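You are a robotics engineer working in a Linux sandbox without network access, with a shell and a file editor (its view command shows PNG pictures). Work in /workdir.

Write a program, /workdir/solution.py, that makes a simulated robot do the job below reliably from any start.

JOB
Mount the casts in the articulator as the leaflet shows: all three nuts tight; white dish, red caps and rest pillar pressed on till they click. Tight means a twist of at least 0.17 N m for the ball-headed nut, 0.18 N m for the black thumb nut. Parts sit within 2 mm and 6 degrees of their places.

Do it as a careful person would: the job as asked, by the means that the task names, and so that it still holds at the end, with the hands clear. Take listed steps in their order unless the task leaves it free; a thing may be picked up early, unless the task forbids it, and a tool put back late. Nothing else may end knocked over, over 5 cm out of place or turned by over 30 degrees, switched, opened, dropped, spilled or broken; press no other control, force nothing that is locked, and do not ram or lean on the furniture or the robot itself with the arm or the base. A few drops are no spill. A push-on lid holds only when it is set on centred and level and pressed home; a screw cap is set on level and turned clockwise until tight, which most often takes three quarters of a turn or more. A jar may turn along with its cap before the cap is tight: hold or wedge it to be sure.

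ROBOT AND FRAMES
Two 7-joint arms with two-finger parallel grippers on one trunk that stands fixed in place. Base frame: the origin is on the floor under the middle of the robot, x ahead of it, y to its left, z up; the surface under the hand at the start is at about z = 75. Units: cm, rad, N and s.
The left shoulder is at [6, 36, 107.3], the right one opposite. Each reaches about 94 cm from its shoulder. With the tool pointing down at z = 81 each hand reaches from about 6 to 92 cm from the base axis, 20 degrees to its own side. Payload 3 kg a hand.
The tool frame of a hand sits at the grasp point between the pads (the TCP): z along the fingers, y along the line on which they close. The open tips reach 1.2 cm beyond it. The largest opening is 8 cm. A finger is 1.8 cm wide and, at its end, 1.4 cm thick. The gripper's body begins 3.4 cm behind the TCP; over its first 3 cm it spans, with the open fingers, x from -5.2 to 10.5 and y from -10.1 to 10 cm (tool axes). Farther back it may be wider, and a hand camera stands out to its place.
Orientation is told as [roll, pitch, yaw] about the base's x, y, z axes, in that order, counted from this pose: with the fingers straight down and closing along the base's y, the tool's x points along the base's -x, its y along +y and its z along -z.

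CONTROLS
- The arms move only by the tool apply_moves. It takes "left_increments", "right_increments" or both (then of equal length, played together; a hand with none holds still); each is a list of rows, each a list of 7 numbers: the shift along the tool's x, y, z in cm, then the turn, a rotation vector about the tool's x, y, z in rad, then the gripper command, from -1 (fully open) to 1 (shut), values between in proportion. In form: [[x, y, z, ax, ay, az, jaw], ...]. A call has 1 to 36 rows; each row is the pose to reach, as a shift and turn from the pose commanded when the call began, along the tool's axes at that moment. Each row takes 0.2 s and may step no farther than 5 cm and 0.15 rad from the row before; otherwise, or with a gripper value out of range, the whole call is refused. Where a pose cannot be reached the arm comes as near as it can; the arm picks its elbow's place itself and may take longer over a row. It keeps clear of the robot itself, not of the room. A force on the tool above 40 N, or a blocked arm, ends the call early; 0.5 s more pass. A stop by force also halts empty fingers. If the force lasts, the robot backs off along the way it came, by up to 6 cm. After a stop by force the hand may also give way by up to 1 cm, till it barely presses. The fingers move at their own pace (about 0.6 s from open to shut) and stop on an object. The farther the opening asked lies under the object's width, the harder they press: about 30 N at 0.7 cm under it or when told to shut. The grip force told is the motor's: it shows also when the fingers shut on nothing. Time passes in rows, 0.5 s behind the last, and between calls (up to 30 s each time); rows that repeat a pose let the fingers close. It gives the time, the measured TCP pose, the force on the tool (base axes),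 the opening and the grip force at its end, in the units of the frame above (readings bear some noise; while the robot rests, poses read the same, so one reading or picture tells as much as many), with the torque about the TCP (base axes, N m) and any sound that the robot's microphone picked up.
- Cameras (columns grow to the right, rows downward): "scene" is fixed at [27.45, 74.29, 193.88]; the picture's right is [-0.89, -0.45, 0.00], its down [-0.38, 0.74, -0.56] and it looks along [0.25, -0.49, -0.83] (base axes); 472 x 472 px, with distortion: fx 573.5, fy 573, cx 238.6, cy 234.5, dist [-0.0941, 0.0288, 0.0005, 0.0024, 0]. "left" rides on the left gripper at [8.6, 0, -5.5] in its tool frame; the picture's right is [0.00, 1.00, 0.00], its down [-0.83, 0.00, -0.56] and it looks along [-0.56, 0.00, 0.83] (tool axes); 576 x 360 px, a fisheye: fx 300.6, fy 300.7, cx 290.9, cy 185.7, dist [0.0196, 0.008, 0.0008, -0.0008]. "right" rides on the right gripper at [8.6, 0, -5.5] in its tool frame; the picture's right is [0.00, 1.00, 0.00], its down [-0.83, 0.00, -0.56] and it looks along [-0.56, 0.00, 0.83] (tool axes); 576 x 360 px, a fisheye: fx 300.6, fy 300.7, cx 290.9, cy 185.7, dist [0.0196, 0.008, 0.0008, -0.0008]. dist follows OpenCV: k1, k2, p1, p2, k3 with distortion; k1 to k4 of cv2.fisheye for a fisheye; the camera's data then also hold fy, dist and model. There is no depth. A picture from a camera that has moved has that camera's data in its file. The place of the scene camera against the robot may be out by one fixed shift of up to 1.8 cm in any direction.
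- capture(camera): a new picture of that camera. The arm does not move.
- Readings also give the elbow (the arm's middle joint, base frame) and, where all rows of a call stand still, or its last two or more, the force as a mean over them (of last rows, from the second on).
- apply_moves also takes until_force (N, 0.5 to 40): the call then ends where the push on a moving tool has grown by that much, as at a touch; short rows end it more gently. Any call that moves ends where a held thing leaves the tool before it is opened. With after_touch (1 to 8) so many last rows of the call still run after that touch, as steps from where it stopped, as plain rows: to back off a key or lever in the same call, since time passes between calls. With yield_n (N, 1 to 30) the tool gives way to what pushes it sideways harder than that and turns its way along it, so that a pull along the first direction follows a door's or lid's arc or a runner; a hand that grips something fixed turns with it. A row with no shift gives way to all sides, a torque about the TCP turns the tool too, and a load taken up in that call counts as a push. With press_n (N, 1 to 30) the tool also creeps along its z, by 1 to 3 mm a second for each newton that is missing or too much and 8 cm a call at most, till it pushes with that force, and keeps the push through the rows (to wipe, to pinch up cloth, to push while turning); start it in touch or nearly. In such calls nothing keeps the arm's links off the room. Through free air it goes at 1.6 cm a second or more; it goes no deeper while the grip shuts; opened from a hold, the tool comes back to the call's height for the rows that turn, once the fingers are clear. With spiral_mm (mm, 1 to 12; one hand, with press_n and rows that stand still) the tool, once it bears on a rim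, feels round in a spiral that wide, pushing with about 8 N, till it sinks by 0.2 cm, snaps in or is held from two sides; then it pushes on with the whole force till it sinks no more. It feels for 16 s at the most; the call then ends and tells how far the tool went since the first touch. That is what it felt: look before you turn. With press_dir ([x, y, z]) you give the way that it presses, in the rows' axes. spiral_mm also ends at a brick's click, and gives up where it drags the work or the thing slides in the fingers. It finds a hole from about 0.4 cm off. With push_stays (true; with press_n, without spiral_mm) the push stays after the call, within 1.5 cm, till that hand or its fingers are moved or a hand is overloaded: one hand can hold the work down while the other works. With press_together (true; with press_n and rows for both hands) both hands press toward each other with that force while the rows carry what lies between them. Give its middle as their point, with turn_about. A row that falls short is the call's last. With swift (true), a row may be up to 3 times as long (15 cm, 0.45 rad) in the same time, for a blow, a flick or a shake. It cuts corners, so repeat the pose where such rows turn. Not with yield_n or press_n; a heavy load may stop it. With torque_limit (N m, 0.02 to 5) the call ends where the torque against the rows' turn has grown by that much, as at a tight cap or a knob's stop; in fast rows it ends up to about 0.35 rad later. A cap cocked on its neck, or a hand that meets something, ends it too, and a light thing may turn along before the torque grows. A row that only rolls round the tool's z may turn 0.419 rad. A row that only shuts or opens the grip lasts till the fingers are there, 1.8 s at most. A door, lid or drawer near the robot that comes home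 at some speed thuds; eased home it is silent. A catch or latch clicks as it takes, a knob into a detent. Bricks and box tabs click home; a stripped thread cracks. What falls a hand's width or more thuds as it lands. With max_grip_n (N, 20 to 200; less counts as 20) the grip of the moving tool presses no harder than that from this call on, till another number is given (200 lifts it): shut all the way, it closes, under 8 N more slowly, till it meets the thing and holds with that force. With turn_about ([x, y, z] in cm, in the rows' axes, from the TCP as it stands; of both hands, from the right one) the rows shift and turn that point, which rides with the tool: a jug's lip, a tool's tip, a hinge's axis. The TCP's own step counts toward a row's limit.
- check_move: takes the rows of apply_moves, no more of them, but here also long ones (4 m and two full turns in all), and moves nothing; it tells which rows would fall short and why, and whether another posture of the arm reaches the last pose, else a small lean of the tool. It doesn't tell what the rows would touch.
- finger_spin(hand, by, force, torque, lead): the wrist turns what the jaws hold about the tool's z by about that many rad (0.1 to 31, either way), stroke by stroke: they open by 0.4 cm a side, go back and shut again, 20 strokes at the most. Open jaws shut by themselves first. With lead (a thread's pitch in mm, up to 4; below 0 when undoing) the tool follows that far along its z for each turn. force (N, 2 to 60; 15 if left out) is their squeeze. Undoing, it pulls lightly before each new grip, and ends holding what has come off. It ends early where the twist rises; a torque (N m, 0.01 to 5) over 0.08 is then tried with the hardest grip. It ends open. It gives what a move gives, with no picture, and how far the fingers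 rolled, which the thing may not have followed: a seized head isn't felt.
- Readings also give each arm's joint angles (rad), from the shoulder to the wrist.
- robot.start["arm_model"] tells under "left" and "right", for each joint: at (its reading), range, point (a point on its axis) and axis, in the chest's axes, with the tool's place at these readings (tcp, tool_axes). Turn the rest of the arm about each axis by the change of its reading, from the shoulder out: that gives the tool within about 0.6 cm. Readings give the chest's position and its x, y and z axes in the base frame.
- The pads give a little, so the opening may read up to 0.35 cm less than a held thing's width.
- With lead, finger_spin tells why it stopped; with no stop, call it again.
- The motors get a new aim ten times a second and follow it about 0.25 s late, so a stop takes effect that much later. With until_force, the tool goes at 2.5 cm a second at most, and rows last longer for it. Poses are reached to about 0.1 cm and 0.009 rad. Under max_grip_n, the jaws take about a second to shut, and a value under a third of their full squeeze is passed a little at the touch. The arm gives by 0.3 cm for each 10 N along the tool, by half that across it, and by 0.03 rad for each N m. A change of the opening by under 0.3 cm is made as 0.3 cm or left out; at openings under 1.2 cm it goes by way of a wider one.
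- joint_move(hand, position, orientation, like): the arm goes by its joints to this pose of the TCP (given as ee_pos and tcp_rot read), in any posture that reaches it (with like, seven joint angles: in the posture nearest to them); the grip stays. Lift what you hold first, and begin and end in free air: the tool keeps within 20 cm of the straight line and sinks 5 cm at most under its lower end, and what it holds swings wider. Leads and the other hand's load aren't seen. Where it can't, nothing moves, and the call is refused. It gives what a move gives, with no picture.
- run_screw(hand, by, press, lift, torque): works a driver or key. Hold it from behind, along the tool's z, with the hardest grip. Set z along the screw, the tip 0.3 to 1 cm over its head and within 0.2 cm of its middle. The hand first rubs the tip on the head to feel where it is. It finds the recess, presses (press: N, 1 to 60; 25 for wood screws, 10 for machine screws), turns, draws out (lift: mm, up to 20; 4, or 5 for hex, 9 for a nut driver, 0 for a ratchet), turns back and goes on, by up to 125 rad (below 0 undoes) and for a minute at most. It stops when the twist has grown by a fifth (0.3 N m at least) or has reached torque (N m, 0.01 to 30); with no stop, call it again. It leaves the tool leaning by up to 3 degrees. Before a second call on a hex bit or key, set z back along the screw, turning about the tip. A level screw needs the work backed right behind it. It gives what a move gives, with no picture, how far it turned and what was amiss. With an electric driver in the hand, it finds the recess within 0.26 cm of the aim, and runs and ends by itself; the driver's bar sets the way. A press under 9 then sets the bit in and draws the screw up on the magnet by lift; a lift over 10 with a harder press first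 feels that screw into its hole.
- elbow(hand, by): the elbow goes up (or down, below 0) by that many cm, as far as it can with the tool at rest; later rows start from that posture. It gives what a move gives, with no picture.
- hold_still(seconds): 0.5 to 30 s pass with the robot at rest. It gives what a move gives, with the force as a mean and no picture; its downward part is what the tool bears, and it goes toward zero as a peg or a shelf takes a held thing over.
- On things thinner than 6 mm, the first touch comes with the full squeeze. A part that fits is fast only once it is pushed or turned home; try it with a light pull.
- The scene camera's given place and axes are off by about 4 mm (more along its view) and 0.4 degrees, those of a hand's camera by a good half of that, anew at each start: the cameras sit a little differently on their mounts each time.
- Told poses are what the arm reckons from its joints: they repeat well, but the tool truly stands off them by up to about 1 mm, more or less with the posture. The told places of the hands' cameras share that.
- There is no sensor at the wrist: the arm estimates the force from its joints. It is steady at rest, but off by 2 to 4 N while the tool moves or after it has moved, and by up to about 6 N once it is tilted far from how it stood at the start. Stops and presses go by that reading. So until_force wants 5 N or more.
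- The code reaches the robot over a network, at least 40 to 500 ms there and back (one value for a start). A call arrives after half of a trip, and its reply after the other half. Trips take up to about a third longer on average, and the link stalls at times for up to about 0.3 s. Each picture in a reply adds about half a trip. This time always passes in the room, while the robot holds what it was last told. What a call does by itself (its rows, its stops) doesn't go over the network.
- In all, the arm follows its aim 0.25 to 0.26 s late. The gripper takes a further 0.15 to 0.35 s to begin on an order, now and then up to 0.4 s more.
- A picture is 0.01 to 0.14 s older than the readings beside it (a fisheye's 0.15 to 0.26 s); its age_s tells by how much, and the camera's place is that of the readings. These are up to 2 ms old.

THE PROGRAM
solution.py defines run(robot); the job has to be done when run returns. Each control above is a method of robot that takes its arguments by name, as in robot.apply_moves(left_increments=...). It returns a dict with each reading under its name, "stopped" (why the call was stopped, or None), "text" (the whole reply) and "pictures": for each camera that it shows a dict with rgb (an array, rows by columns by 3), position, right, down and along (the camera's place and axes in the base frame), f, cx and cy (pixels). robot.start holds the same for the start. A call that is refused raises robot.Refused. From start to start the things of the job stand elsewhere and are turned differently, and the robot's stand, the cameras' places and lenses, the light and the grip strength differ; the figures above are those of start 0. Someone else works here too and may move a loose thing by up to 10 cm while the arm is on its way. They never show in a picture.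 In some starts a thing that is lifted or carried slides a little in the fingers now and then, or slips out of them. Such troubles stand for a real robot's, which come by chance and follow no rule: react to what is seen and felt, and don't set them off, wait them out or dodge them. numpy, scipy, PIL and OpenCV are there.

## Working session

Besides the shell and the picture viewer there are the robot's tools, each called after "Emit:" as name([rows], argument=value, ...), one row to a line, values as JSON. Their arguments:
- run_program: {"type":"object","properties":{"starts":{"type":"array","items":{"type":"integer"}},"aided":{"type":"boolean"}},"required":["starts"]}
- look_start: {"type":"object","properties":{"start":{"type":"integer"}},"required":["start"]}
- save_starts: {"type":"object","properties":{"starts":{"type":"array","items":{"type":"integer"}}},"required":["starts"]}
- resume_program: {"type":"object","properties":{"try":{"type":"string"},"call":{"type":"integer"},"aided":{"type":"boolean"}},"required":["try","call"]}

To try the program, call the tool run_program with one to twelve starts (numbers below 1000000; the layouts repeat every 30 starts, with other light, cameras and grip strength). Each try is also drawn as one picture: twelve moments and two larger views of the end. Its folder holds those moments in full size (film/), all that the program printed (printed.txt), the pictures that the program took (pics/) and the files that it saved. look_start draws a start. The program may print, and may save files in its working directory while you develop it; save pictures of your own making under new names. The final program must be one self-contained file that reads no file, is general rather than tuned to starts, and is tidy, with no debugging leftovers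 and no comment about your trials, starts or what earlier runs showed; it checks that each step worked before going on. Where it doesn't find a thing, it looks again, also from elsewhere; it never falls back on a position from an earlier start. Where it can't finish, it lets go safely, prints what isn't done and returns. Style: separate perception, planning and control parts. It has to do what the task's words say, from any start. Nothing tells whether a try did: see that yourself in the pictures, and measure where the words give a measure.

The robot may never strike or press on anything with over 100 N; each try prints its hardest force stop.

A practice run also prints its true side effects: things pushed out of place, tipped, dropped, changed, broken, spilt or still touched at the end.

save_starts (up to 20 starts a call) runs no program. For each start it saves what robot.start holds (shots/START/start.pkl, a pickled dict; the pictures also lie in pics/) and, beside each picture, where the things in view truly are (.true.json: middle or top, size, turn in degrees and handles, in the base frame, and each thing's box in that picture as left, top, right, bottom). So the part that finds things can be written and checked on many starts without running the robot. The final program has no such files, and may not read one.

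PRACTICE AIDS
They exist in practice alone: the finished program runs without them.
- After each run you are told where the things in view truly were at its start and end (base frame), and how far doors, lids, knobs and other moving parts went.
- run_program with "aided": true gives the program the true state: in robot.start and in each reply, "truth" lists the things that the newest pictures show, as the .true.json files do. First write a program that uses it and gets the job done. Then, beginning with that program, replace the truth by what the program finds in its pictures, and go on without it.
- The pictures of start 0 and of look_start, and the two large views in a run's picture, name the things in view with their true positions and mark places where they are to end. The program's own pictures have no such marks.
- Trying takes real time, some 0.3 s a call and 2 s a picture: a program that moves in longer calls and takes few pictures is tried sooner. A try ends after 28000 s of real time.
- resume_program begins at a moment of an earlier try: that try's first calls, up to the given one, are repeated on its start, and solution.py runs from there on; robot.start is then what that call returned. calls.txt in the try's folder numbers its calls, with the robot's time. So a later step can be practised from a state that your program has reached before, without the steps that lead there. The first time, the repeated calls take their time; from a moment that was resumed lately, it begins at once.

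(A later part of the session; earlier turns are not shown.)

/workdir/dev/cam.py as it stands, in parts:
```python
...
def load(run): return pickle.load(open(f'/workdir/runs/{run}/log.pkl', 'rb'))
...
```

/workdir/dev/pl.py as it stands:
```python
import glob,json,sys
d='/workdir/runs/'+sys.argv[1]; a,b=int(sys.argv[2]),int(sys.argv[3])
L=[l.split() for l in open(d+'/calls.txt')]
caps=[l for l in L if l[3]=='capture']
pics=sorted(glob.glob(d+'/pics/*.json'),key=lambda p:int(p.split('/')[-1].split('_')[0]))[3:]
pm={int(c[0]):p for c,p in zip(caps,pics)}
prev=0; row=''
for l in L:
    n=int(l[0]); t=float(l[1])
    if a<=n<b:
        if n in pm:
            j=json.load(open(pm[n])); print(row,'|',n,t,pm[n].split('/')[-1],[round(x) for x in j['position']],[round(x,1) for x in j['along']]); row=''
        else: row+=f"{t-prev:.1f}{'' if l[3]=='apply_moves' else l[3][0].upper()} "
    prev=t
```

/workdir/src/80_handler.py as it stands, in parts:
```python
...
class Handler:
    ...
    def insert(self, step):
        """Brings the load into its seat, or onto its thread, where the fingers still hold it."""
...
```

```bash
cd /workdir; cp dev/final_029.py solution.py; python3 dev/sm.py 030 | cut -c1-1500; echo; grep -n -A14 'INJECTED' runs/030_start2/log.txt | tail -60 | cut -c1-260
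```

```text
030_start10 [700 3372s scene['rest pil 0.20 64,52 t158'] |0@56 J 
  !!77  seat drop white dish 2
 
  !!77 'white dish has slipped out of fingers')
 snap |1@102 |2@124 |3@145 |4@166 s12.5 s12.5 T9.27 |5@199 s12.5 s12.5 T9.46 |6@236 
  !!256  seat drop blue plate 2
 
  !!256 'blue plate has slipped out of fingers')
 spiral spiral spiral |7@298 |8@319 lowfind331:0.16 lowfind331:0.16 lowfind335:0.22 lowfind339:0.16 lowfind339:0.16 lowfind343:0.19 lowfind343:0.19 
  !!343 'rest pillar is not where it was')
 stop J stop 
  !!393 'hands had no room to move wax bite')
 JJJ |9@419 |10@440 |11@462 |12@484 thud 
  !!503  seat drop pin 1.5
 
  !!503 'pin has slipped out of fingers')
 |13@526 s12.5 s12.5 T9.36 T0.66 |14@583 stop JJ stop snap |15@639 J snap |16@664 snap p25 |17@688 |finished@700
030_start13 [597 2805s scene['rest pil 0.21 56,-33 t93'] |0@56 snap |1@79 |2@101 |3@122 |4@143 stop JJ s12.5 s12.5 T9.53 |5@195 JJ s12.5 s12.5 T8.99 |6@232 stop J |7@271 |8@292 |9@313 |10@334 
  !!353  seat drop orange plate 2
 
  !!353 'orange plate has slipped out of fingers')
 |11@376 
  !!396  seat drop upper frame 2
 
  !!396 'upper frame has slipped out of fingers')
 |12@419 |13@440 s12.5 s12.5 T9.36 T0.84 |14@495 snap |15@518 snap |16@541 stop JJJ snap p25 |17@585 |finished@597
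030_start2 [610 3344s scene['rest pil 0.00 0,0'] scene[] way:rest pillar stop JJJ |0@102 snap |1@125 
  !!145  seat drop post 2
 
  !!145 'post has slipped out of fingers')
 |2@168 |3@189 |4@210 s12.5 s12.5 T9.36 |5@244 s12.5 s12.5 T9.43 |6@278 |7@300 
  !!319  seat drop yellow cast 2
 
  !!319 'yellow cast has slipped out of fingers')
 |8@342 |9@363 |10@384 |11@405 |12@427 |13@448 
  !!468  seat drop thumb nut 2
 
  !!468 'thumb nut has slipped out of fingers')
 
  !!485 'thumb nut sits askew in fingers')
 s12.5 s12.5 T9.81 STOP530(stopped in row 2 (left hand): the force on the tool pas) 
  !!530 'left arm stopped on its way (stopped in row 2 (left hand): force on tool passed its limit at 56 N (readings a
 T0.19 STOP549(stopped in row 3 (left hand): the force on the tool pas) 
  !!549 'left arm stopped on its way (stopped in row 3 (left hand): force on tool passed its limit at 40 N (readings a
 T0.82 STOP564(stopped in row 3 (left hand): the force on the tool pas) 
  !!564 'left arm stopped on its way (stopped in row 3 (left hand): force on tool passed its limit at 40 N (readings a
 T0.82 STOP579(stopped in row 3 (left hand): the force on the tool pas) 
  !!579 'left arm stopped on its way (stopped in row 3 (left hand): force on tool passed its limit at 40 N (readings a
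 T0.84 STOP595(stopped in row 3 (left hand): the force on the tool pas) 
  !!595 'left arm stopped on its way (stopped in row 3 (left hand): force on tool passed its limit at 40 N (readings a
 T0.84 STOP610(stopped in row 3 (left hand): the force on the tool pas) 
  !!610 'left arm stopped on its way (stopped in row 3 (left hand): force on tool passed its limit at 40 N (readings a

030_start23 [616 3093s scene[] |0@40 snap |1@64 |2@86 |3@107 |4@128 stop J s12.5 s12.5 T9.37 |5@180 s12.5 s12.5 T9.6 |6@218 |7@240 |8@261 |9@283 |10@304 |11@326 stop JJ 
  !!364  seat drop upper frame 3
 
  !!364 'upper frame has slipped out of fingers')
 |12@387 |13@408 stop s12.5 s12.5 T9.09 T0.56 |14@477 snap |15@500 
  !!519  seat drop red cap 1.2
 
  !!519 'red cap has slipped out of fingers')
 snap |16@544 stop JJ snap p25 |17@602 |finished@616
030_start3 [617 2950s scene[] way:rest pillar stop J way:red cap stop |0@87 snap |1@111 |2@133 |3@154 
  !!173  seat drop brace 2
 
  !!173 'brace has slipped out of fingers')
 |4@196 s12.5 s12.5 T9.2 |5@230 J s12.5 s12.5 T9.44 |6@266 stop |7@303 |8@324 
  !!343  seat drop wax bite 2
 
  !!343 'wax bite has slipped out of fingers')
 |9@366 spiral |10@389 |11@410 |12@432 |13@453 s12.5 s12.5 T9.27 T0.38 |14@510 
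  !!529  seat drop red cap 2
 
  !!529 'red cap has slipped out of fingers')
 JJ snap p25 |15@558 snap |16@581 snap p25 |17@605 |finished@617
030_start9 [402 1150s scene[] |0@55 snap |1@79 |2@101 |3@122 |4@143 
  !!163  seat drop ball-headed nut 2
 
  !!163 'ball-headed nut has slipped out of fingers')
 
  !!185 'right arm stopped on its way (it fell short)')
 STOP186(stopped in row 4 (right hand): the force on the tool pa) 
  !!207 'left arm stopped on its way (it fell short)')
 lowfind221:0.08 lowfind221:0.08 lowfind225:0.17 lowfind225:0.17 JJ lowfind232:0.21 
  !!232 'ball-headed nut is not where it was')
 <the jaws are shut, and hold no>0.0 
  !!266 'ball-headed nut is not home')
 <the jaws are shut, and hold no>0.0 
  !!304 'ball-headed nut is not home')
 lowfind309:0.20 lowfind309:0.20 lowfind313:0.14 lowfind313:0.14 lowfind321:0.07 lowfind321:0.07 
  !!321 'ball-headed nut is not where it was')
 JJ lowfind350:0.09 lowfind376:0.00 lowfind402:0.00

62:[145 498s] !! INJECTED seat drop post 2
63-[145 498s] !! SETBACK Setback('the post has slipped out of the fingers')
64-[148 503s]   plan 0.0s left direct open 3.4 at [0.0, 0.0, 6.3] lean 0.07 0.07 yaw -78.77 11.23
65-[152 514s]   perched post 0.4s 0.32 [-4.56 5.62 1.64 y179.0 t0.2] [64.84, 9.7, 80.84] [([64.7, 9.6, 81.0], 10.0, 0)]
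66-[152 514s]   plan 0.0s left direct open 3.4 at [0.0, 0.0, 6.3] lean 0.3 0.07 yaw -79.78 11.23
67-[155 518s]   hover [-0.05, -0.03, 0.02] [0.0, 0.1, 0.1] [-2.0, -0.6, 0.9]
68-[156 521s]   lower False [0.02, -0.05, 0.01] [0.0, -0.1, 0.1]  [-1.2, 0.2, 0.7]
69-[158 528s]   picked 1.57 27.9 hold-plan [0.03, -0.0, 0.01] [0.0, -0.0, -0.4]
70-[160 537s]   held 0.68 g-0.2 [-0.11, 0.02, -0.02] [0.6, -1.0, 0.4] [([64.9, 9.7, 86.5], 101.0, 1)] [64.95, 9.83, 86.41]
71-[160 537s]   frame 0.67 seen 0.62 [-0.01, -0.01, -0.0] [0.0, -0.0, 0.1] [60.20 4.10 74.91 y-78.7 t0.0]
72-[162 542s]   held 0.67 g-0.0 [-0.14, 0.04, -0.06] [0.6, -0.9, 0.4] [([64.8, 9.7, 83.5], 101.0, 1)] [64.84, 9.76, 83.37]
73-[162 542s]   frame 0.66 seen 0.61 [0.01, 0.01, 0.0] [-0.0, 0.0, -0.0] [60.21 4.10 74.92 y-78.7 t0.1]
74-[164 547s]   hover [0.02, 0.05, -0.07] [0.0, -0.1, -0.0] [0.8, -0.5, 2.1]
75-[165 552s]   lower False [0.08, -0.0, 0.4] [0.0, -0.2, -0.0] [-4.58 5.69 1.70 y-90.0 t0.2] [-3.4, 0.2, 5.8]
76-[168 559s]   frame 0.67 seen 0.58 [-0.01, -0.02, -0.01] [0.0, -0.0, 0.0] [60.20 4.08 74.91 y-78.7 t0.0]
--
186:[319 1508s] !! INJECTED seat drop yellow cast 2
187-[319 1508s] !! SETBACK Setback('the yellow cast has slipped out of the fingers')
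188-[322 1514s]   plan 0.0s left direct open 7.6 at [-0.0, 0.62, 2.29] lean 7.48 7.48 yaw 10.67 10.67
189-[326 1527s]   perched yellow cast 0.9s 0.64 [0.06 0.04 2.60 y0.9 t0.6] [60.0, 4.03, 79.35] [([59.9, 4.0, 79.4], -79.0, 0)]
190-[326 1527s]   plan 0.0s left direct open 7.6 at [-0.0, 0.62, 2.29] lean 8.05 7.48 yaw 11.6 10.67
191-[329 1532s]   hover [0.03, -0.09, 0.1] [0.2, 0.1, -0.0] [0.1, 0.3, 0.9]
192-[330 1534s]   lower False [-0.04, 0.04, 0.0] [-0.2, -0.2, -0.0]  [-0.6, -2.3, 0.0]
193-[332 1545s]   picked 5.78 28.4 hold-plan [-0.03, 0.01, -0.02] [-0.2, 0.1, -0.0]
194-[334 1551s]   held 0.44 g0.0 [0.08, 0.02, 0.03] [-0.4, 4.4, 0.1] [([59.9, 4.0, 85.6], -79.0, 1)] [59.95, 4.12, 85.51]
195-[334 1551s]   frame 0.59 seen 0.44 [-0.04, -0.02, 0.01] [0.0, 0.0, 0.1] [60.22 4.13 74.92 y-79.2 t0.0]
196-[334 1551s]   seat 0.67 n176 [-0.03 -0.03 1.60 y90.5 t0.0]
197-[336 1557s]   held 0.48 g0.1 [0.08, 0.06, 0.01] [-0.2, 4.6, -0.2] [([59.8, 4.1, 81.0], -79.0, 4)] [59.89, 4.15, 80.91]
198-[336 1557s]   frame 0.63 seen 0.37 [0.0, -0.0, -0.01] [-0.0, 0.0, -0.1] [60.22 4.13 74.91 y-79.4 t0.1]
199-[336 1557s]   seat 0.66 n265 [-0.04 -0.03 1.60 y90.5 t0.0]
200-[338 1561s]   hover [-0.01, -0.02, 0.01] [-0.0, -0.1, -0.2] [-2.0, -1.1, -0.7]
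--
306:[468 2004s] !! INJECTED seat drop thumb nut 2
307-[468 2004s] !! SETBACK Setback('the thumb nut has slipped out of the fingers')
308-[471 2009s]   plan 0.1s left direct open 4.75 at [0.0, 0.0, 1.0] lean 0.04 0.04 yaw 41.11 26.11
309-[475 2020s]   perched thumb nut 0.8s 0.51 [-0.03 0.04 12.83 y45.0 t0.4] [60.29, 4.18, 88.43] [([60.2, 4.1, 88.5], -164.0, 0)]
310-[475 2020s]   plan 0.0s left direct open 4.75 at [0.0, 0.0, 1.0] lean 0.34 0.04 yaw -123.87 26.11
311-[478 2030s]   hover [0.0, -0.03, -0.08] [0.1, -0.3, 0.2] [-2.7, -0.4, -0.6]
312-[479 2031s]   lower False [-0.03, 0.03, 0.03] [-0.0, -0.0, -0.2]  [-2.1, -0.8, -0.1]
313-[481 2042s]   picked 2.9 27.4 hold-plan [-0.02, -0.0, 0.06] [0.0, -0.0, -0.2]
314-[483 2065s]   held 0.68 g-1.0 [-0.12, 0.05, -0.04] [-0.7, 4.6, 0.2] [([60.2, 4.1, 92.6], -16.0, 5)] [60.25, 4.15, 92.61]
315-[483 2065s]   frame 0.38 seen 0.87 [-0.01, -0.02, 0.05] [0.1, -0.0, 0.1] [60.24 4.11 75.01 y-78.8 t0.0]
316-[483 2065s]   seat 0.16 n380 [0.03 -0.11 11.30 y0.6 t0.0]
317-[485 2080s]   held 0.70 g-0.8 [-0.12, 0.01, -0.04] [-0.5, 7.2, 0.2] [([60.1, 4.1, 89.6], -17.0, 3)] [60.12, 4.1, 89.54]
318-[485 2080s]   frame 0.38 seen 0.81 [0.0, -0.0, 0.01] [0.0, 0.0, -0.1] [60.24 4.11 75.02 y-78.9 t0.0]
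319-[485 2080s]   seat 0.15 n663 [0.02 -0.09 11.30 y0.5 t0.0]
320-[485 2080s] !! SETBACK Setback('the thumb nut sits askew in the fingers')
```

```bash
cd /workdir; grep -A70 'INJECTED' runs/030_start9/log.txt | cut -c1-260; grep -h perched runs/030_*/log.txt | cut -c1-220
```

```text
[163 502s] !! INJECTED seat drop ball-headed nut 2
[163 502s] !! SETBACK Setback('the ball-headed nut has slipped out of the fingers')
[166 507s]   plan 0.5s right direct open 4.26 at [0.0, 0.0, 1.35] lean 0.05 0.05 yaw 156.12 156.12
[170 519s]   perched ball-headed nut 0.6s 0.58 [-4.57 5.61 10.18 y120.0 t0.1] [68.27, 5.17, 86.56] [([68.3, 5.2, 86.6], -95.0, 0)]
[170 519s]   plan 0.3s right direct open 4.26 at [0.0, 0.0, 1.35] lean 0.1 0.05 yaw 51.1 156.12
[173 526s]   hover [0.02, -0.02, -0.02] [0.0, 0.0, -0.2] [0.9, -0.2, 1.1]
[174 528s]   lower False [0.01, 0.03, -0.02] [0.0, 0.0, -0.2]  [0.0, 0.2, 2.1]
[176 533s]   picked 2.41 27.9 hold-plan [0.04, -0.0, -0.0] [0.0, 0.0, -0.2]
[178 546s]   held 0.56 g1.4 [0.0, 0.01, -0.05] [0.1, 1.3, -0.0] [([68.3, 5.2, 90.6], 9.0, 0)] [68.23, 5.21, 90.65]
[178 546s]   frame 0.43 seen 1.00 [0.02, -0.04, 0.05] [-0.0, -0.0, 0.0] [63.20 -0.01 75.00 y-83.9 t0.0]
[178 546s]   seat 0.24 n93 [-4.62 5.51 1.70 y89.2 t0.0]
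[180 551s]   held 0.55 g0.7 [0.0, -0.04, -0.03] [0.2, 1.2, -0.0] [([68.4, 5.1, 87.7], 10.0, 0)] [68.39, 5.15, 87.78]
[180 551s]   frame 0.47 seen 0.99 [-0.0, 0.03, -0.02] [-0.0, -0.0, 0.1] [63.20 0.02 74.98 y-83.8 t0.0]
[180 551s]   seat 0.29 n181 [-4.60 5.50 1.70 y89.5 t0.0]
[185 564s] !! SETBACK Setback('the right arm stopped on its way (it fell short)')
[186 568s]   STOP stopped in row 4 (right hand): the force on the tool passed its limit at 40 N (the readings are from after the stop); the commanded pose is now the measured one [68.11 5.08 86.24 y171.8 t178.2]
[187 571s]   lower True [0.09, 0.03, 11.25] [0.0, 0.0, 0.1] [-4.53 5.56 9.95 y-144.5 t0.6] [0.0, 1.4, 1.6]
[190 580s]   plan 0.3s left direct open 4.26 at [0.0, 0.0, 1.35] lean 0.02 0.02 yaw 6.18 6.18
[194 592s]   perched ball-headed nut 0.5s 0.65 [-4.62 5.67 10.08 y-135.0 t0.4] [68.35, 5.22, 86.49] [([68.3, 5.2, 86.6], 0.0, 0)]
[194 593s]   plan 0.3s left direct open 4.26 at [0.0, 0.0, 1.35] lean 0.41 0.02 yaw -53.82 6.18
[197 598s]   hover [-0.02, 0.0, 0.01] [-0.3, -0.0, 0.2] [-1.1, -1.9, 0.5]
[198 600s]   lower False [-0.03, 0.01, 0.04] [0.1, 0.3, 0.2]  [-1.1, -0.9, 0.0]
[200 606s]   picked 2.41 28.3 hold-plan [-0.05, 0.0, -0.01] [-0.2, -0.3, -0.2]
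[202 614s]   held 0.60 g1.3 [-0.0, 0.0, -0.05] [-0.2, 0.9, 0.0] [([68.3, 5.2, 90.7], 60.0, 0)] [68.26, 5.26, 90.69]
[202 614s]   frame 0.47 seen 0.75 [0.05, 0.01, -0.08] [-0.0, 0.0, 0.1] [63.25 0.03 74.91 y-83.8 t0.0]
[202 614s]   seat 0.13 n82 [-4.62 5.63 1.70 y89.0 t0.0]
[204 618s]   held 0.57 g0.9 [-0.06, 0.04, -0.07] [-0.1, -2.0, -0.0] [([68.4, 5.2, 88.0], 59.0, 1)] [68.39, 5.19, 87.82]
[204 618s]   frame 0.48 seen 0.74 [0.0, 0.0, -0.04] [-0.0, 0.0, -0.0] [63.26 0.03 74.87 y-83.8 t0.1]
[204 618s]   seat 0.19 n158 [-4.64 5.71 1.70 y88.6 t0.1]
[207 627s] !! SETBACK Setback('the left arm stopped on its way (it fell short)')
[210 639s]   lower True [-0.05, -0.09, 1.79] [0.1, 0.6, 0.2] [-4.44 5.61 11.26 y-134.8 t1.2] [-0.9, -0.8, 0.4]
[213 648s]   plan 0.3s left direct open 4.26 at [0.0, 0.0, 1.35] lean 1.63 0.08 yaw -53.81 36.2
[217 660s]   perched ball-headed nut 0.5s 0.00 [-4.89 5.62 10.24 y-134.9 t5.7] [68.28, 5.38, 86.52] [([70.8, -2.4, 83.3], 11.0, 59)]
[217 660s]   find ball-headed nut 0.4s 0.38 [73.24 -7.02 76.63 y-121.6 t118.3] mid [74.29, -7.71, 75.95] 17.7 []
[221 671s]   find ball-headed nut 0.9s 0.08 [72.21 -2.14 76.71 y-92.2 t90.0] mid [73.65, -2.19, 76.71] 5.6 []
[221 672s]   find ball-headed nut 0.6s 0.08 [72.21 -2.14 76.71 y-92.2 t90.0] mid [73.65, -2.19, 76.71] 5.6 []
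[225 683s]   find ball-headed nut 0.8s 0.17 [73.34 -3.82 76.88 y94.6 t95.2] mid [71.92, -3.94, 76.76] 4.53 []
[225 684s]   find ball-headed nut 0.5s 0.17 [73.34 -3.82 76.88 y94.6 t95.2] mid [71.92, -3.94, 76.76] 4.53 []
[227 687s]   joint_move None None [2.70 7.21 18.32 y23.7 t0.2] 8.01 [-0.4, -0.9, -0.4]
[228 689s]   joint_move None None [2.63 7.24 18.29 y23.8 t0.2] 8.01 [-1.4, -0.9, -1.1]
[232 700s]   find ball-headed nut 0.9s 0.21 [70.33 -0.65 76.94 y-71.1 t90.1] mid [71.69, -0.19, 76.94] 3.76 []
[232 700s] !! SETBACK Setback('the ball-headed nut is not where it was')
[233 707s]   plan 0.0s right direct open 3.16 at [0.0, 0.0, 1.35] lean 0.02 0.08 yaw 30.42 -173.8
[237 718s]   find ball-headed nut 0.8s 0.57 [41.55 -39.05 75.00 y-89.7 t0.0] mid [41.55, -39.05, 76.43] 0.19 [([41.6, -39.0, 76.4], 100.0, 0)]
[237 718s]   plan 0.0s right direct open 4.26 at [0.0, 0.0, 1.35] lean 0.03 0.08 yaw -14.67 -173.8
[239 722s]   recheck 0.57 [41.55, -39.05, 76.43] [41.55 -39.05 75.00 y-89.6 t0.0]
[241 724s]   hover [0.03, -0.08, 0.03] [0.1, -0.2, -0.0] [0.2, 0.0, 1.5]
[242 725s]   lower False [-0.03, 0.03, -0.06] [0.1, -0.2, -0.0]  [0.2, 0.6, 1.7]
[244 728s]   picked 2.41 28.3 hold-plan [-0.03, 0.01, -0.06] [-0.3, -0.1, -0.0]
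[246 740s]   held 0.64 g0.9 [-0.01, -0.03, -0.04] [-0.0, 1.1, -0.0] [([68.4, 5.1, 90.6], -60.0, 0)] [68.41, 5.11, 90.64]
[246 740s]   frame 0.39 seen 0.91 [-0.04, 0.01, 0.11] [0.1, -0.0, -0.1] [63.22 0.04 74.99 y-83.9 t0.0]
[246 740s]   seat 0.09 n81 [-4.56 5.56 1.70 y89.2 t0.0]
[248 744s]   held 0.64 g0.6 [-0.01, -0.04, -0.03] [0.1, 0.9, -0.0] [([68.4, 5.1, 87.6], -60.0, 1)] [68.36, 5.12, 87.65]
[248 744s]   frame 0.34 seen 0.83 [-0.0, 0.0, 0.02] [0.0, -0.0, -0.0] [63.21 0.04 75.01 y-84.0 t0.0]
[248 744s]   seat 0.21 n150 [-4.46 5.48 1.70 y88.9 t0.1]
[250 748s]   hover [-0.01, 0.0, 0.01] [0.4, -0.1, 0.1] [0.4, 1.3, 0.2]
[251 751s]   lower False [0.04, -0.05, -0.03] [-0.3, 0.1, -0.0] [-4.54 5.61 8.95 y-165.0 t0.3] [-0.4, 1.5, 0.3]
[252 753s]   press 7 [] None [-4.58 5.61 8.40 y-165.0 t0.3] 84.67 [0.3, 0.9, 1.5] [0.04, 0.08, -0.17] ['stops so far: 1, the hardest at 40 N']
[253 760s]   press 7 ['torque_limit'] stopped in row 10 (right hand): the torque grew by the amount asked; the commanded pose is now the measured one [-4.60 5.53 5.50 y120.5 t0.2] 81.77 [0.0, 0.4, 0.8] [-0.06, 0.11, 0.08] ['stops so far: 1, the hardest at 40 N
[259 771s]   finger_spin the jaws are shut, and hold nothing 0.0 [-4.62 5.55 11.15 y-90.1 t0.0] 0.0 [0.5, 1.1, -0.1]
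[262 776s]   frame 0.42 seen 0.91 [0.0, 0.01, -0.01] [0.0, 0.0, 0.1] [63.21 0.05 75.00 y-83.9 t0.0]
[262 776s]   mounted 0.13 n133 g-0.1 [-4.98 5.67 9.33 y-165.0 t0.3] meant [-4.59 5.57 9.38 y-165.0 t0.0] []
[266 783s]   frame 0.50 seen 0.91 [-0.04, 0.05, -0.02] [-0.0, 0.0, 0.1] [63.18 0.10 74.98 y-83.8 t0.0]
[266 783s]   mounted 0.17 n232 g0.5 [-4.59 5.80 9.30 y-165.0 t0.8] meant [-4.59 5.57 9.38 y-165.0 t0.0] []
[266 783s] !! SETBACK Setback('the ball-headed nut is not home')
[267 789s]   plan 0.1s left direct open 4.26 at [0.0, 0.0, 1.35] lean 0.78 0.04 yaw -68.74 6.24
[271 800s]   perched ball-headed nut 0.4s 0.00 [-4.72 5.35 10.69 y-165.0 t2.0] [68.03, 5.41, 87.09] [([65.6, 14.0, 77.2], -141.0, 0), ([70.8, -2.4, 83.3], 11.0, 59)]
[271 801s]   find ball-headed nut 0.4s 0.51 [65.63 14.13 75.80 y-83.9 t0.0] mid [65.63, 14.13, 77.23] 12.55 [([65.6, 14.0, 77.2], -141.0, 0)]
[275 815s]   find ball-headed nut 0.8s 0.51 [65.57 14.06 75.80 y-83.3 t0.0] mid [65.56, 14.06, 77.23] 0.1 [([65.6, 14.0, 77.2], -141.0, 0)]
[275 815s]   plan 0.0s left direct open 4.26 at [0.0, 0.0, 1.35] lean 0.03 0.04 yaw -23.26 6.24
[277 820s]   recheck 0.51 [65.57, 14.06, 77.23] [65.57 14.06 75.80 y-81.9 t0.0]
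[84 297s]   perched white dish 0.7s 0.48 [-0.01 -6.14 1.77 y135.0 t0.2] [52.19, 4.92, 77.46] [([52.3, 4.9, 77.4], -74.0, 0)]
[263 1363s]   perched blue plate 0.8s 0.45 [0.05 0.07 1.88 y97.0 t4.2] [58.38, 6.01, 77.66] [([58.4, 6.0, 77.8], 123.0, 5)]
[510 2196s]   perched pin 0.7s 0.44 [0.32 -6.25 2.84 y15.0 t1.8] [52.17, 4.75, 84.09] [([52.2, 4.7, 84.1], -76.0, 2)]
[360 1519s]   perched orange plate 0.7s 0.65 [0.01 0.02 10.10 y-1.0 t0.2] [59.36, 4.04, 86.55] [([59.4, 4.0, 86.7], 172.0, 0)]
[403 1660s]   perched upper frame 1.0s 0.51 [-0.03 -0.04 11.27 y0.1 t0.2] [58.96, 4.16, 87.3] [([59.0, 4.1, 87.3], -98.0, 0)]
[152 514s]   perched post 0.4s 0.32 [-4.56 5.62 1.64 y179.0 t0.2] [64.84, 9.7, 80.84] [([64.7, 9.6, 81.0], 10.0, 0)]
[326 1527s]   perched yellow cast 0.9s 0.64 [0.06 0.04 2.60 y0.9 t0.6] [60.0, 4.03, 79.35] [([59.9, 4.0, 79.4], -79.0, 0)]
[475 2020s]   perched thumb nut 0.8s 0.51 [-0.03 0.04 12.83 y45.0 t0.4] [60.29, 4.18, 88.43] [([60.2, 4.1, 88.5], -164.0, 0)]
[493 2131s]   perched thumb nut 0.7s 0.42 [-0.20 0.21 12.75 y44.9 t1.8] [60.42, 4.32, 88.41] [([60.3, 4.2, 88.5], -166.0, 0)]
[371 1729s]   perched upper frame 0.8s 0.63 [0.09 -0.05 11.33 y0.3 t0.3] [49.66, -3.38, 87.36] [([49.7, -3.4, 87.3], -86.0, 0)]
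[526 2831s]   perched red cap 0.6s 0.70 [4.74 5.55 12.46 y165.0 t1.0] [55.8, -7.57, 88.14] [([55.8, -7.6, 88.1], 3.0, 0)]
[180 542s]   perched brace 0.6s 0.25 [0.01 5.61 8.58 y0.7 t1.5] [63.64, 8.09, 83.82] [([63.6, 8.1, 84.0], -79.0, 0)]
[350 1511s]   perched wax bite 0.8s 0.63 [0.02 -0.43 5.77 y0.2 t0.9] [57.66, 6.96, 81.2] [([57.7, 7.0, 81.4], -80.0, 0)]
[539 2733s]   perched red cap 0.6s 0.61 [-4.70 5.66 12.29 y-45.0 t2.7] [62.76, 12.61, 87.95] []
[170 519s]   perched ball-headed nut 0.6s 0.58 [-4.57 5.61 10.18 y120.0 t0.1] [68.27, 5.17, 86.56] [([68.3, 5.2, 86.6], -95.0, 0)]
[194 592s]   perched ball-headed nut 0.5s 0.65 [-4.62 5.67 10.08 y-135.0 t0.4] [68.35, 5.22, 86.49] [([68.3, 5.2, 86.6], 0.0, 0)]
[217 660s]   perched ball-headed nut 0.5s 0.00 [-4.89 5.62 10.24 y-134.9 t5.7] [68.28, 5.38, 86.52] [([70.8, -2.4, 83.3], 11.0, 59)]
[271 800s]   perched ball-headed nut 0.4s 0.00 [-4.72 5.35 10.69 y-165.0 t2.0] [68.03, 5.41, 87.09] [([65.6, 14.0, 77.2], -141.0, 0), ([70.8, -2.4, 83.3], 11.0, 59)]
[309 907s]   perched ball-headed nut 0.5s 0.00 [-4.39 5.61 10.55 y30.0 t4.1] [68.19, 5.09, 86.98] [([68.5, 6.0, 80.9], 70.0, 16), ([69.8, -3.3, 79.3], 7.0, 87)]
[313 919s]   perched ball-headed nut 0.5s 0.07 [-4.61 5.81 10.56 y30.0 t3.1] [68.41, 5.32, 86.99] [([68.5, 6.0, 80.9], 70.0, 16), ([69.8, -3.3, 79.3], 7.0, 87)]
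```

```bash
cd /workdir; python3 dev/pl.py 030_start9 160 187 | cut -c1-200; python3 dev/pl.py 030_start2 466 486 | cut -c1-200; sed -n '/^def offset_from/,$p' src/40_finder.py; sed -n '/^def fit_mounted/,/^def find_perched/p' src/40_finder.py; cat dev/mont.py
```

```text
1.4 1.7 1.1 1.8 1.3 1.7 1.2 4.9  | 168 306.5 199_right.json [66, -3, 98] [0.1, 0.5, -0.8]
3.4  | 170 310.1 201_right.json [75, 1, 99] [-0.5, 0.3, -0.8]
4.9 1.1 1.0 2.1 1.7 1.0 4.2  | 178 326.2 210_right.json [76, 2, 96] [-0.5, 0.2, -0.8]
1.5  | 180 327.9 212_right.json [76, 2, 93] [-0.5, 0.2, -0.8]
2.0 1.5 1.9 1.6 1.7 1.7 3.0  | 473 1285.7 525_left.json [53, 8, 100] [0.5, -0.3, -0.8]
3.8  | 475 1290.0 527_left.json [55, -2, 100] [0.4, 0.4, -0.8]
7.0 1.3 1.4 1.9 2.0 1.4 5.6  | 483 1311.1 535_left.json [53, 0, 98] [0.5, 0.2, -0.8]
2.1  | 485 1313.6 537_left.json [52, 0, 95] [0.6, 0.3, -0.8]
def offset_from(kind, fit, place):
    """How far the part's middle lies beside its place, and how far over it."""
    off = apply(fit.pose, kind.shape.middle) - apply(place, kind.shape.middle)
    return np.hypot(*off[:2]), off[2]


def sits_right(kind, fit, place):
    aside, height = offset_from(kind, fit, place)
    return fit.score > FITTING and aside < 0.33 and -0.45 < height < 0.27 and tilt_of(fit.pose) < 6 * DEG


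def fit_held(kind, hold, picture):
    """The pose of a part in the fingers. It is taken to be `hold`, in the tool's axes, unless it has clearly slid."""
    tool = picture.tool
    snug = fit_shape(kind.shape, tool @ hold, [picture], belief([0.1, 0.04, 0.06], [0.015, 0.04, 0.03], tool[:3, :3]),
                     schedule=COARSE[1:] + FINE)
    slides = [pose_at([x, 0, z], about_y(pitch)) for (x, z), pitch in
              itertools.product(((0, 0), (0, 0.5), (0, -0.4), (0.5, 0), (-0.5, 0)), (0, -0.22, 0.22))]
    loose = belief([0.3, 0.04, 0.4], [0.015, 0.2, 0.03], tool[:3, :3])
    slid = max((fit_shape(kind.shape, tool @ slide @ hold, [picture], loose, schedule=COARSE + FINE[1:], anchor=tool @ hold,
                          limit=200) for slide in slides), key=lambda fit: fit.score)
    return slid if slid.score > snug.score + 0.1 else snug
def fit_mounted(scene, step, place, pictures):
    """The fit of a part that has been put at this place, or has stuck over it; both are in the lower frame's axes."""
    blockers, prior = [part.blocker for part in scene.articulator()], belief([0.3, 0.3, 0.2], [0.05, 0.05, 0.1])
    home, *stuck = (fit_shape(step.kind.shape, scene.frame.pose @ shifted(place, lift * UP), pictures, prior, blockers,
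                              COARSE + FINE[1:]) for lift in min(step.entry, 1.5) * np.array([0, 0.5, 1]))
    best = max(stuck, key=lambda fit: fit.score)
    fit = best if best.score > home.score + 0.04 else home
    return replace(fit, pose=inverse(scene.frame.pose) @ fit.pose)


def find_perched(scene, part, pictures):
import pickle, numpy as np, cv2, sys
def load(s): return pickle.load(open(f'/workdir/shots/{s}/start.pkl','rb'))
for k in range(0,30,6):
    ims=[]
    for s in range(k,k+6):
        d=load(s); im=d['pictures']['scene']['rgb'][:,:,::-1].copy()
        print(s, im.shape, d['pictures']['scene']['position'], d['pictures']['scene']['f'], d['pictures']['left']['rgb'].shape, d['pictures']['left']['f'],d['pictures']['left']['model'], d['left_ee_pos'], d['right_ee_pos'], d['chest position'])
        c=np.zeros((640,640,3),np.uint8); sc=640/max(im.shape[:2]); im=cv2.resize(im,None,fx=sc,fy=sc,interpolation=cv2.INTER_CUBIC); c[:im.shape[0],:im.shape[1]]=im[:640,:640]
        cv2.putText(c,str(s),(5,25),0,0.8,(0,255,255),2); ims.append(c)
    cv2.imwrite(f'/workdir/view/scenes{k}.png',np.vstack([np.hstack(ims[:3]),np.hstack(ims[3:])]))
```

```bash
cd /workdir; python3 - <<'E'
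import cv2, numpy as np
f=['030_start9/pics/201_right','030_start9/pics/210_right','030_start9/pics/212_right','030_start2/pics/527_left','030_start2/pics/535_left','030_start2/pics/537_left']
ims=[cv2.resize(cv2.imread(f'runs/{x}.png'),(576,360)) for x in f]
cv2.imwrite('view/nutdrop.png',np.vstack([np.hstack(ims[:3]),np.hstack(ims[3:])]))
E
python3 - <<'E'
import pickle,sys
sys.path.insert(0,'/workdir')
for run,a,b in (('030_start9',176,186),('030_start2',481,486)):
    f=open(f'/workdir/runs/{run}/calls.pks','rb'); pickle.load(f)
    while True:
        k,name,kw,r=pickle.load(f)
        if k>b: break
        if k>=a:
            h='right' if '9' in run else 'left'
            print(k,name,r.get(h+'_ee_pos'),r.get(h+'_force'),r.get('stopped'),[(t['name'][:9],t['centre'],t['yaw']) for t in r.get('truth',[]) if name=='capture' and t['name'][:5] in('squar','cross','upper','orang','lower')])
E
```

```text
176 apply_moves [68.28, 5.19, 87.95] [0.0, -0.1, -0.8] None []
177 apply_moves [68.19, 5.24, 90.51] [-0.7, 0.3, -1.0] None []
178 capture None None None [('lower art', [63.0, 0.0, 76.5], -84.0), ('square po', [69.7, -3.6, 82.3], -79.0), ('square po', [68.3, 5.2, 85.0], 111.0), ('cross bra', [69.1, 0.8, 87.0], -80.0), ('orange mo', [52.4, 37.0, 77.2], 65.0), ('upper art', [84.1, -38.7, 76.3], 113.0)]
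179 apply_moves [68.33, 5.13, 87.66] [-0.7, 1.0, 3.1] None []
180 capture None None None [('lower art', [63.0, 0.0, 76.5], -84.0), ('square po', [69.3, -3.9, 81.0], -82.0), ('square po', [68.3, 5.2, 82.2], 111.0), ('cross bra', [68.9, 0.6, 84.7], -83.0), ('orange mo', [52.4, 37.0, 77.2], 65.0), ('upper art', [84.1, -38.7, 76.3], 113.0)]
181 apply_moves [68.27, 5.27, 87.62] [0.6, 0.0, 11.3] None []
182 apply_moves [68.23, 5.23, 87.41] [-0.6, 0.8, 16.8] None []
183 apply_moves [68.25, 5.22, 87.37] [-0.7, -0.6, 23.9] None []
184 apply_moves [68.29, 5.25, 87.35] [-0.6, -0.6, 30.7] None []
185 apply_moves [68.31, 5.22, 87.34] [-0.4, 0.3, 37.9] None []
186 apply_moves [68.11, 5.08, 86.24] [0.0, -0.2, 3.6] stopped in row 4 (right hand): the force on the tool passed its limit at 40 N (the readings are from after the stop); the commanded pose is now the measured one []
481 apply_moves [60.3, 4.21, 90.38] [-0.5, -1.9, -4.6] None []
482 apply_moves [60.15, 4.05, 92.99] [-2.0, -0.2, -4.1] None []
483 capture None None None [('lower art', [59.9, 4.0, 76.5], -79.0), ('square po', [66.5, 0.6, 81.0], 6.0), ('square po', [64.8, 9.6, 81.0], 96.0), ('cross bra', [65.7, 5.2, 84.0], -79.0), ('orange mo', [60.1, 4.0, 90.9], 156.0), ('upper art', [60.3, 3.9, 91.4], 61.0)]
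484 apply_moves [59.97, 4.03, 89.91] [-3.0, 1.0, -2.8] None []
485 capture None None None [('lower art', [59.9, 4.0, 76.5], -79.0), ('square po', [66.6, 0.6, 81.0], 6.0), ('square po', [64.9, 9.6, 81.0], 96.0), ('cross bra', [65.8, 5.2, 84.0], -79.0), ('orange mo', [60.0, 4.0, 87.8], 155.0), ('upper art', [60.2, 3.9, 88.4], 59.0)]
486 apply_moves [60.27, 4.21, 90.35] [-1.7, -1.3, -2.9] None []
```

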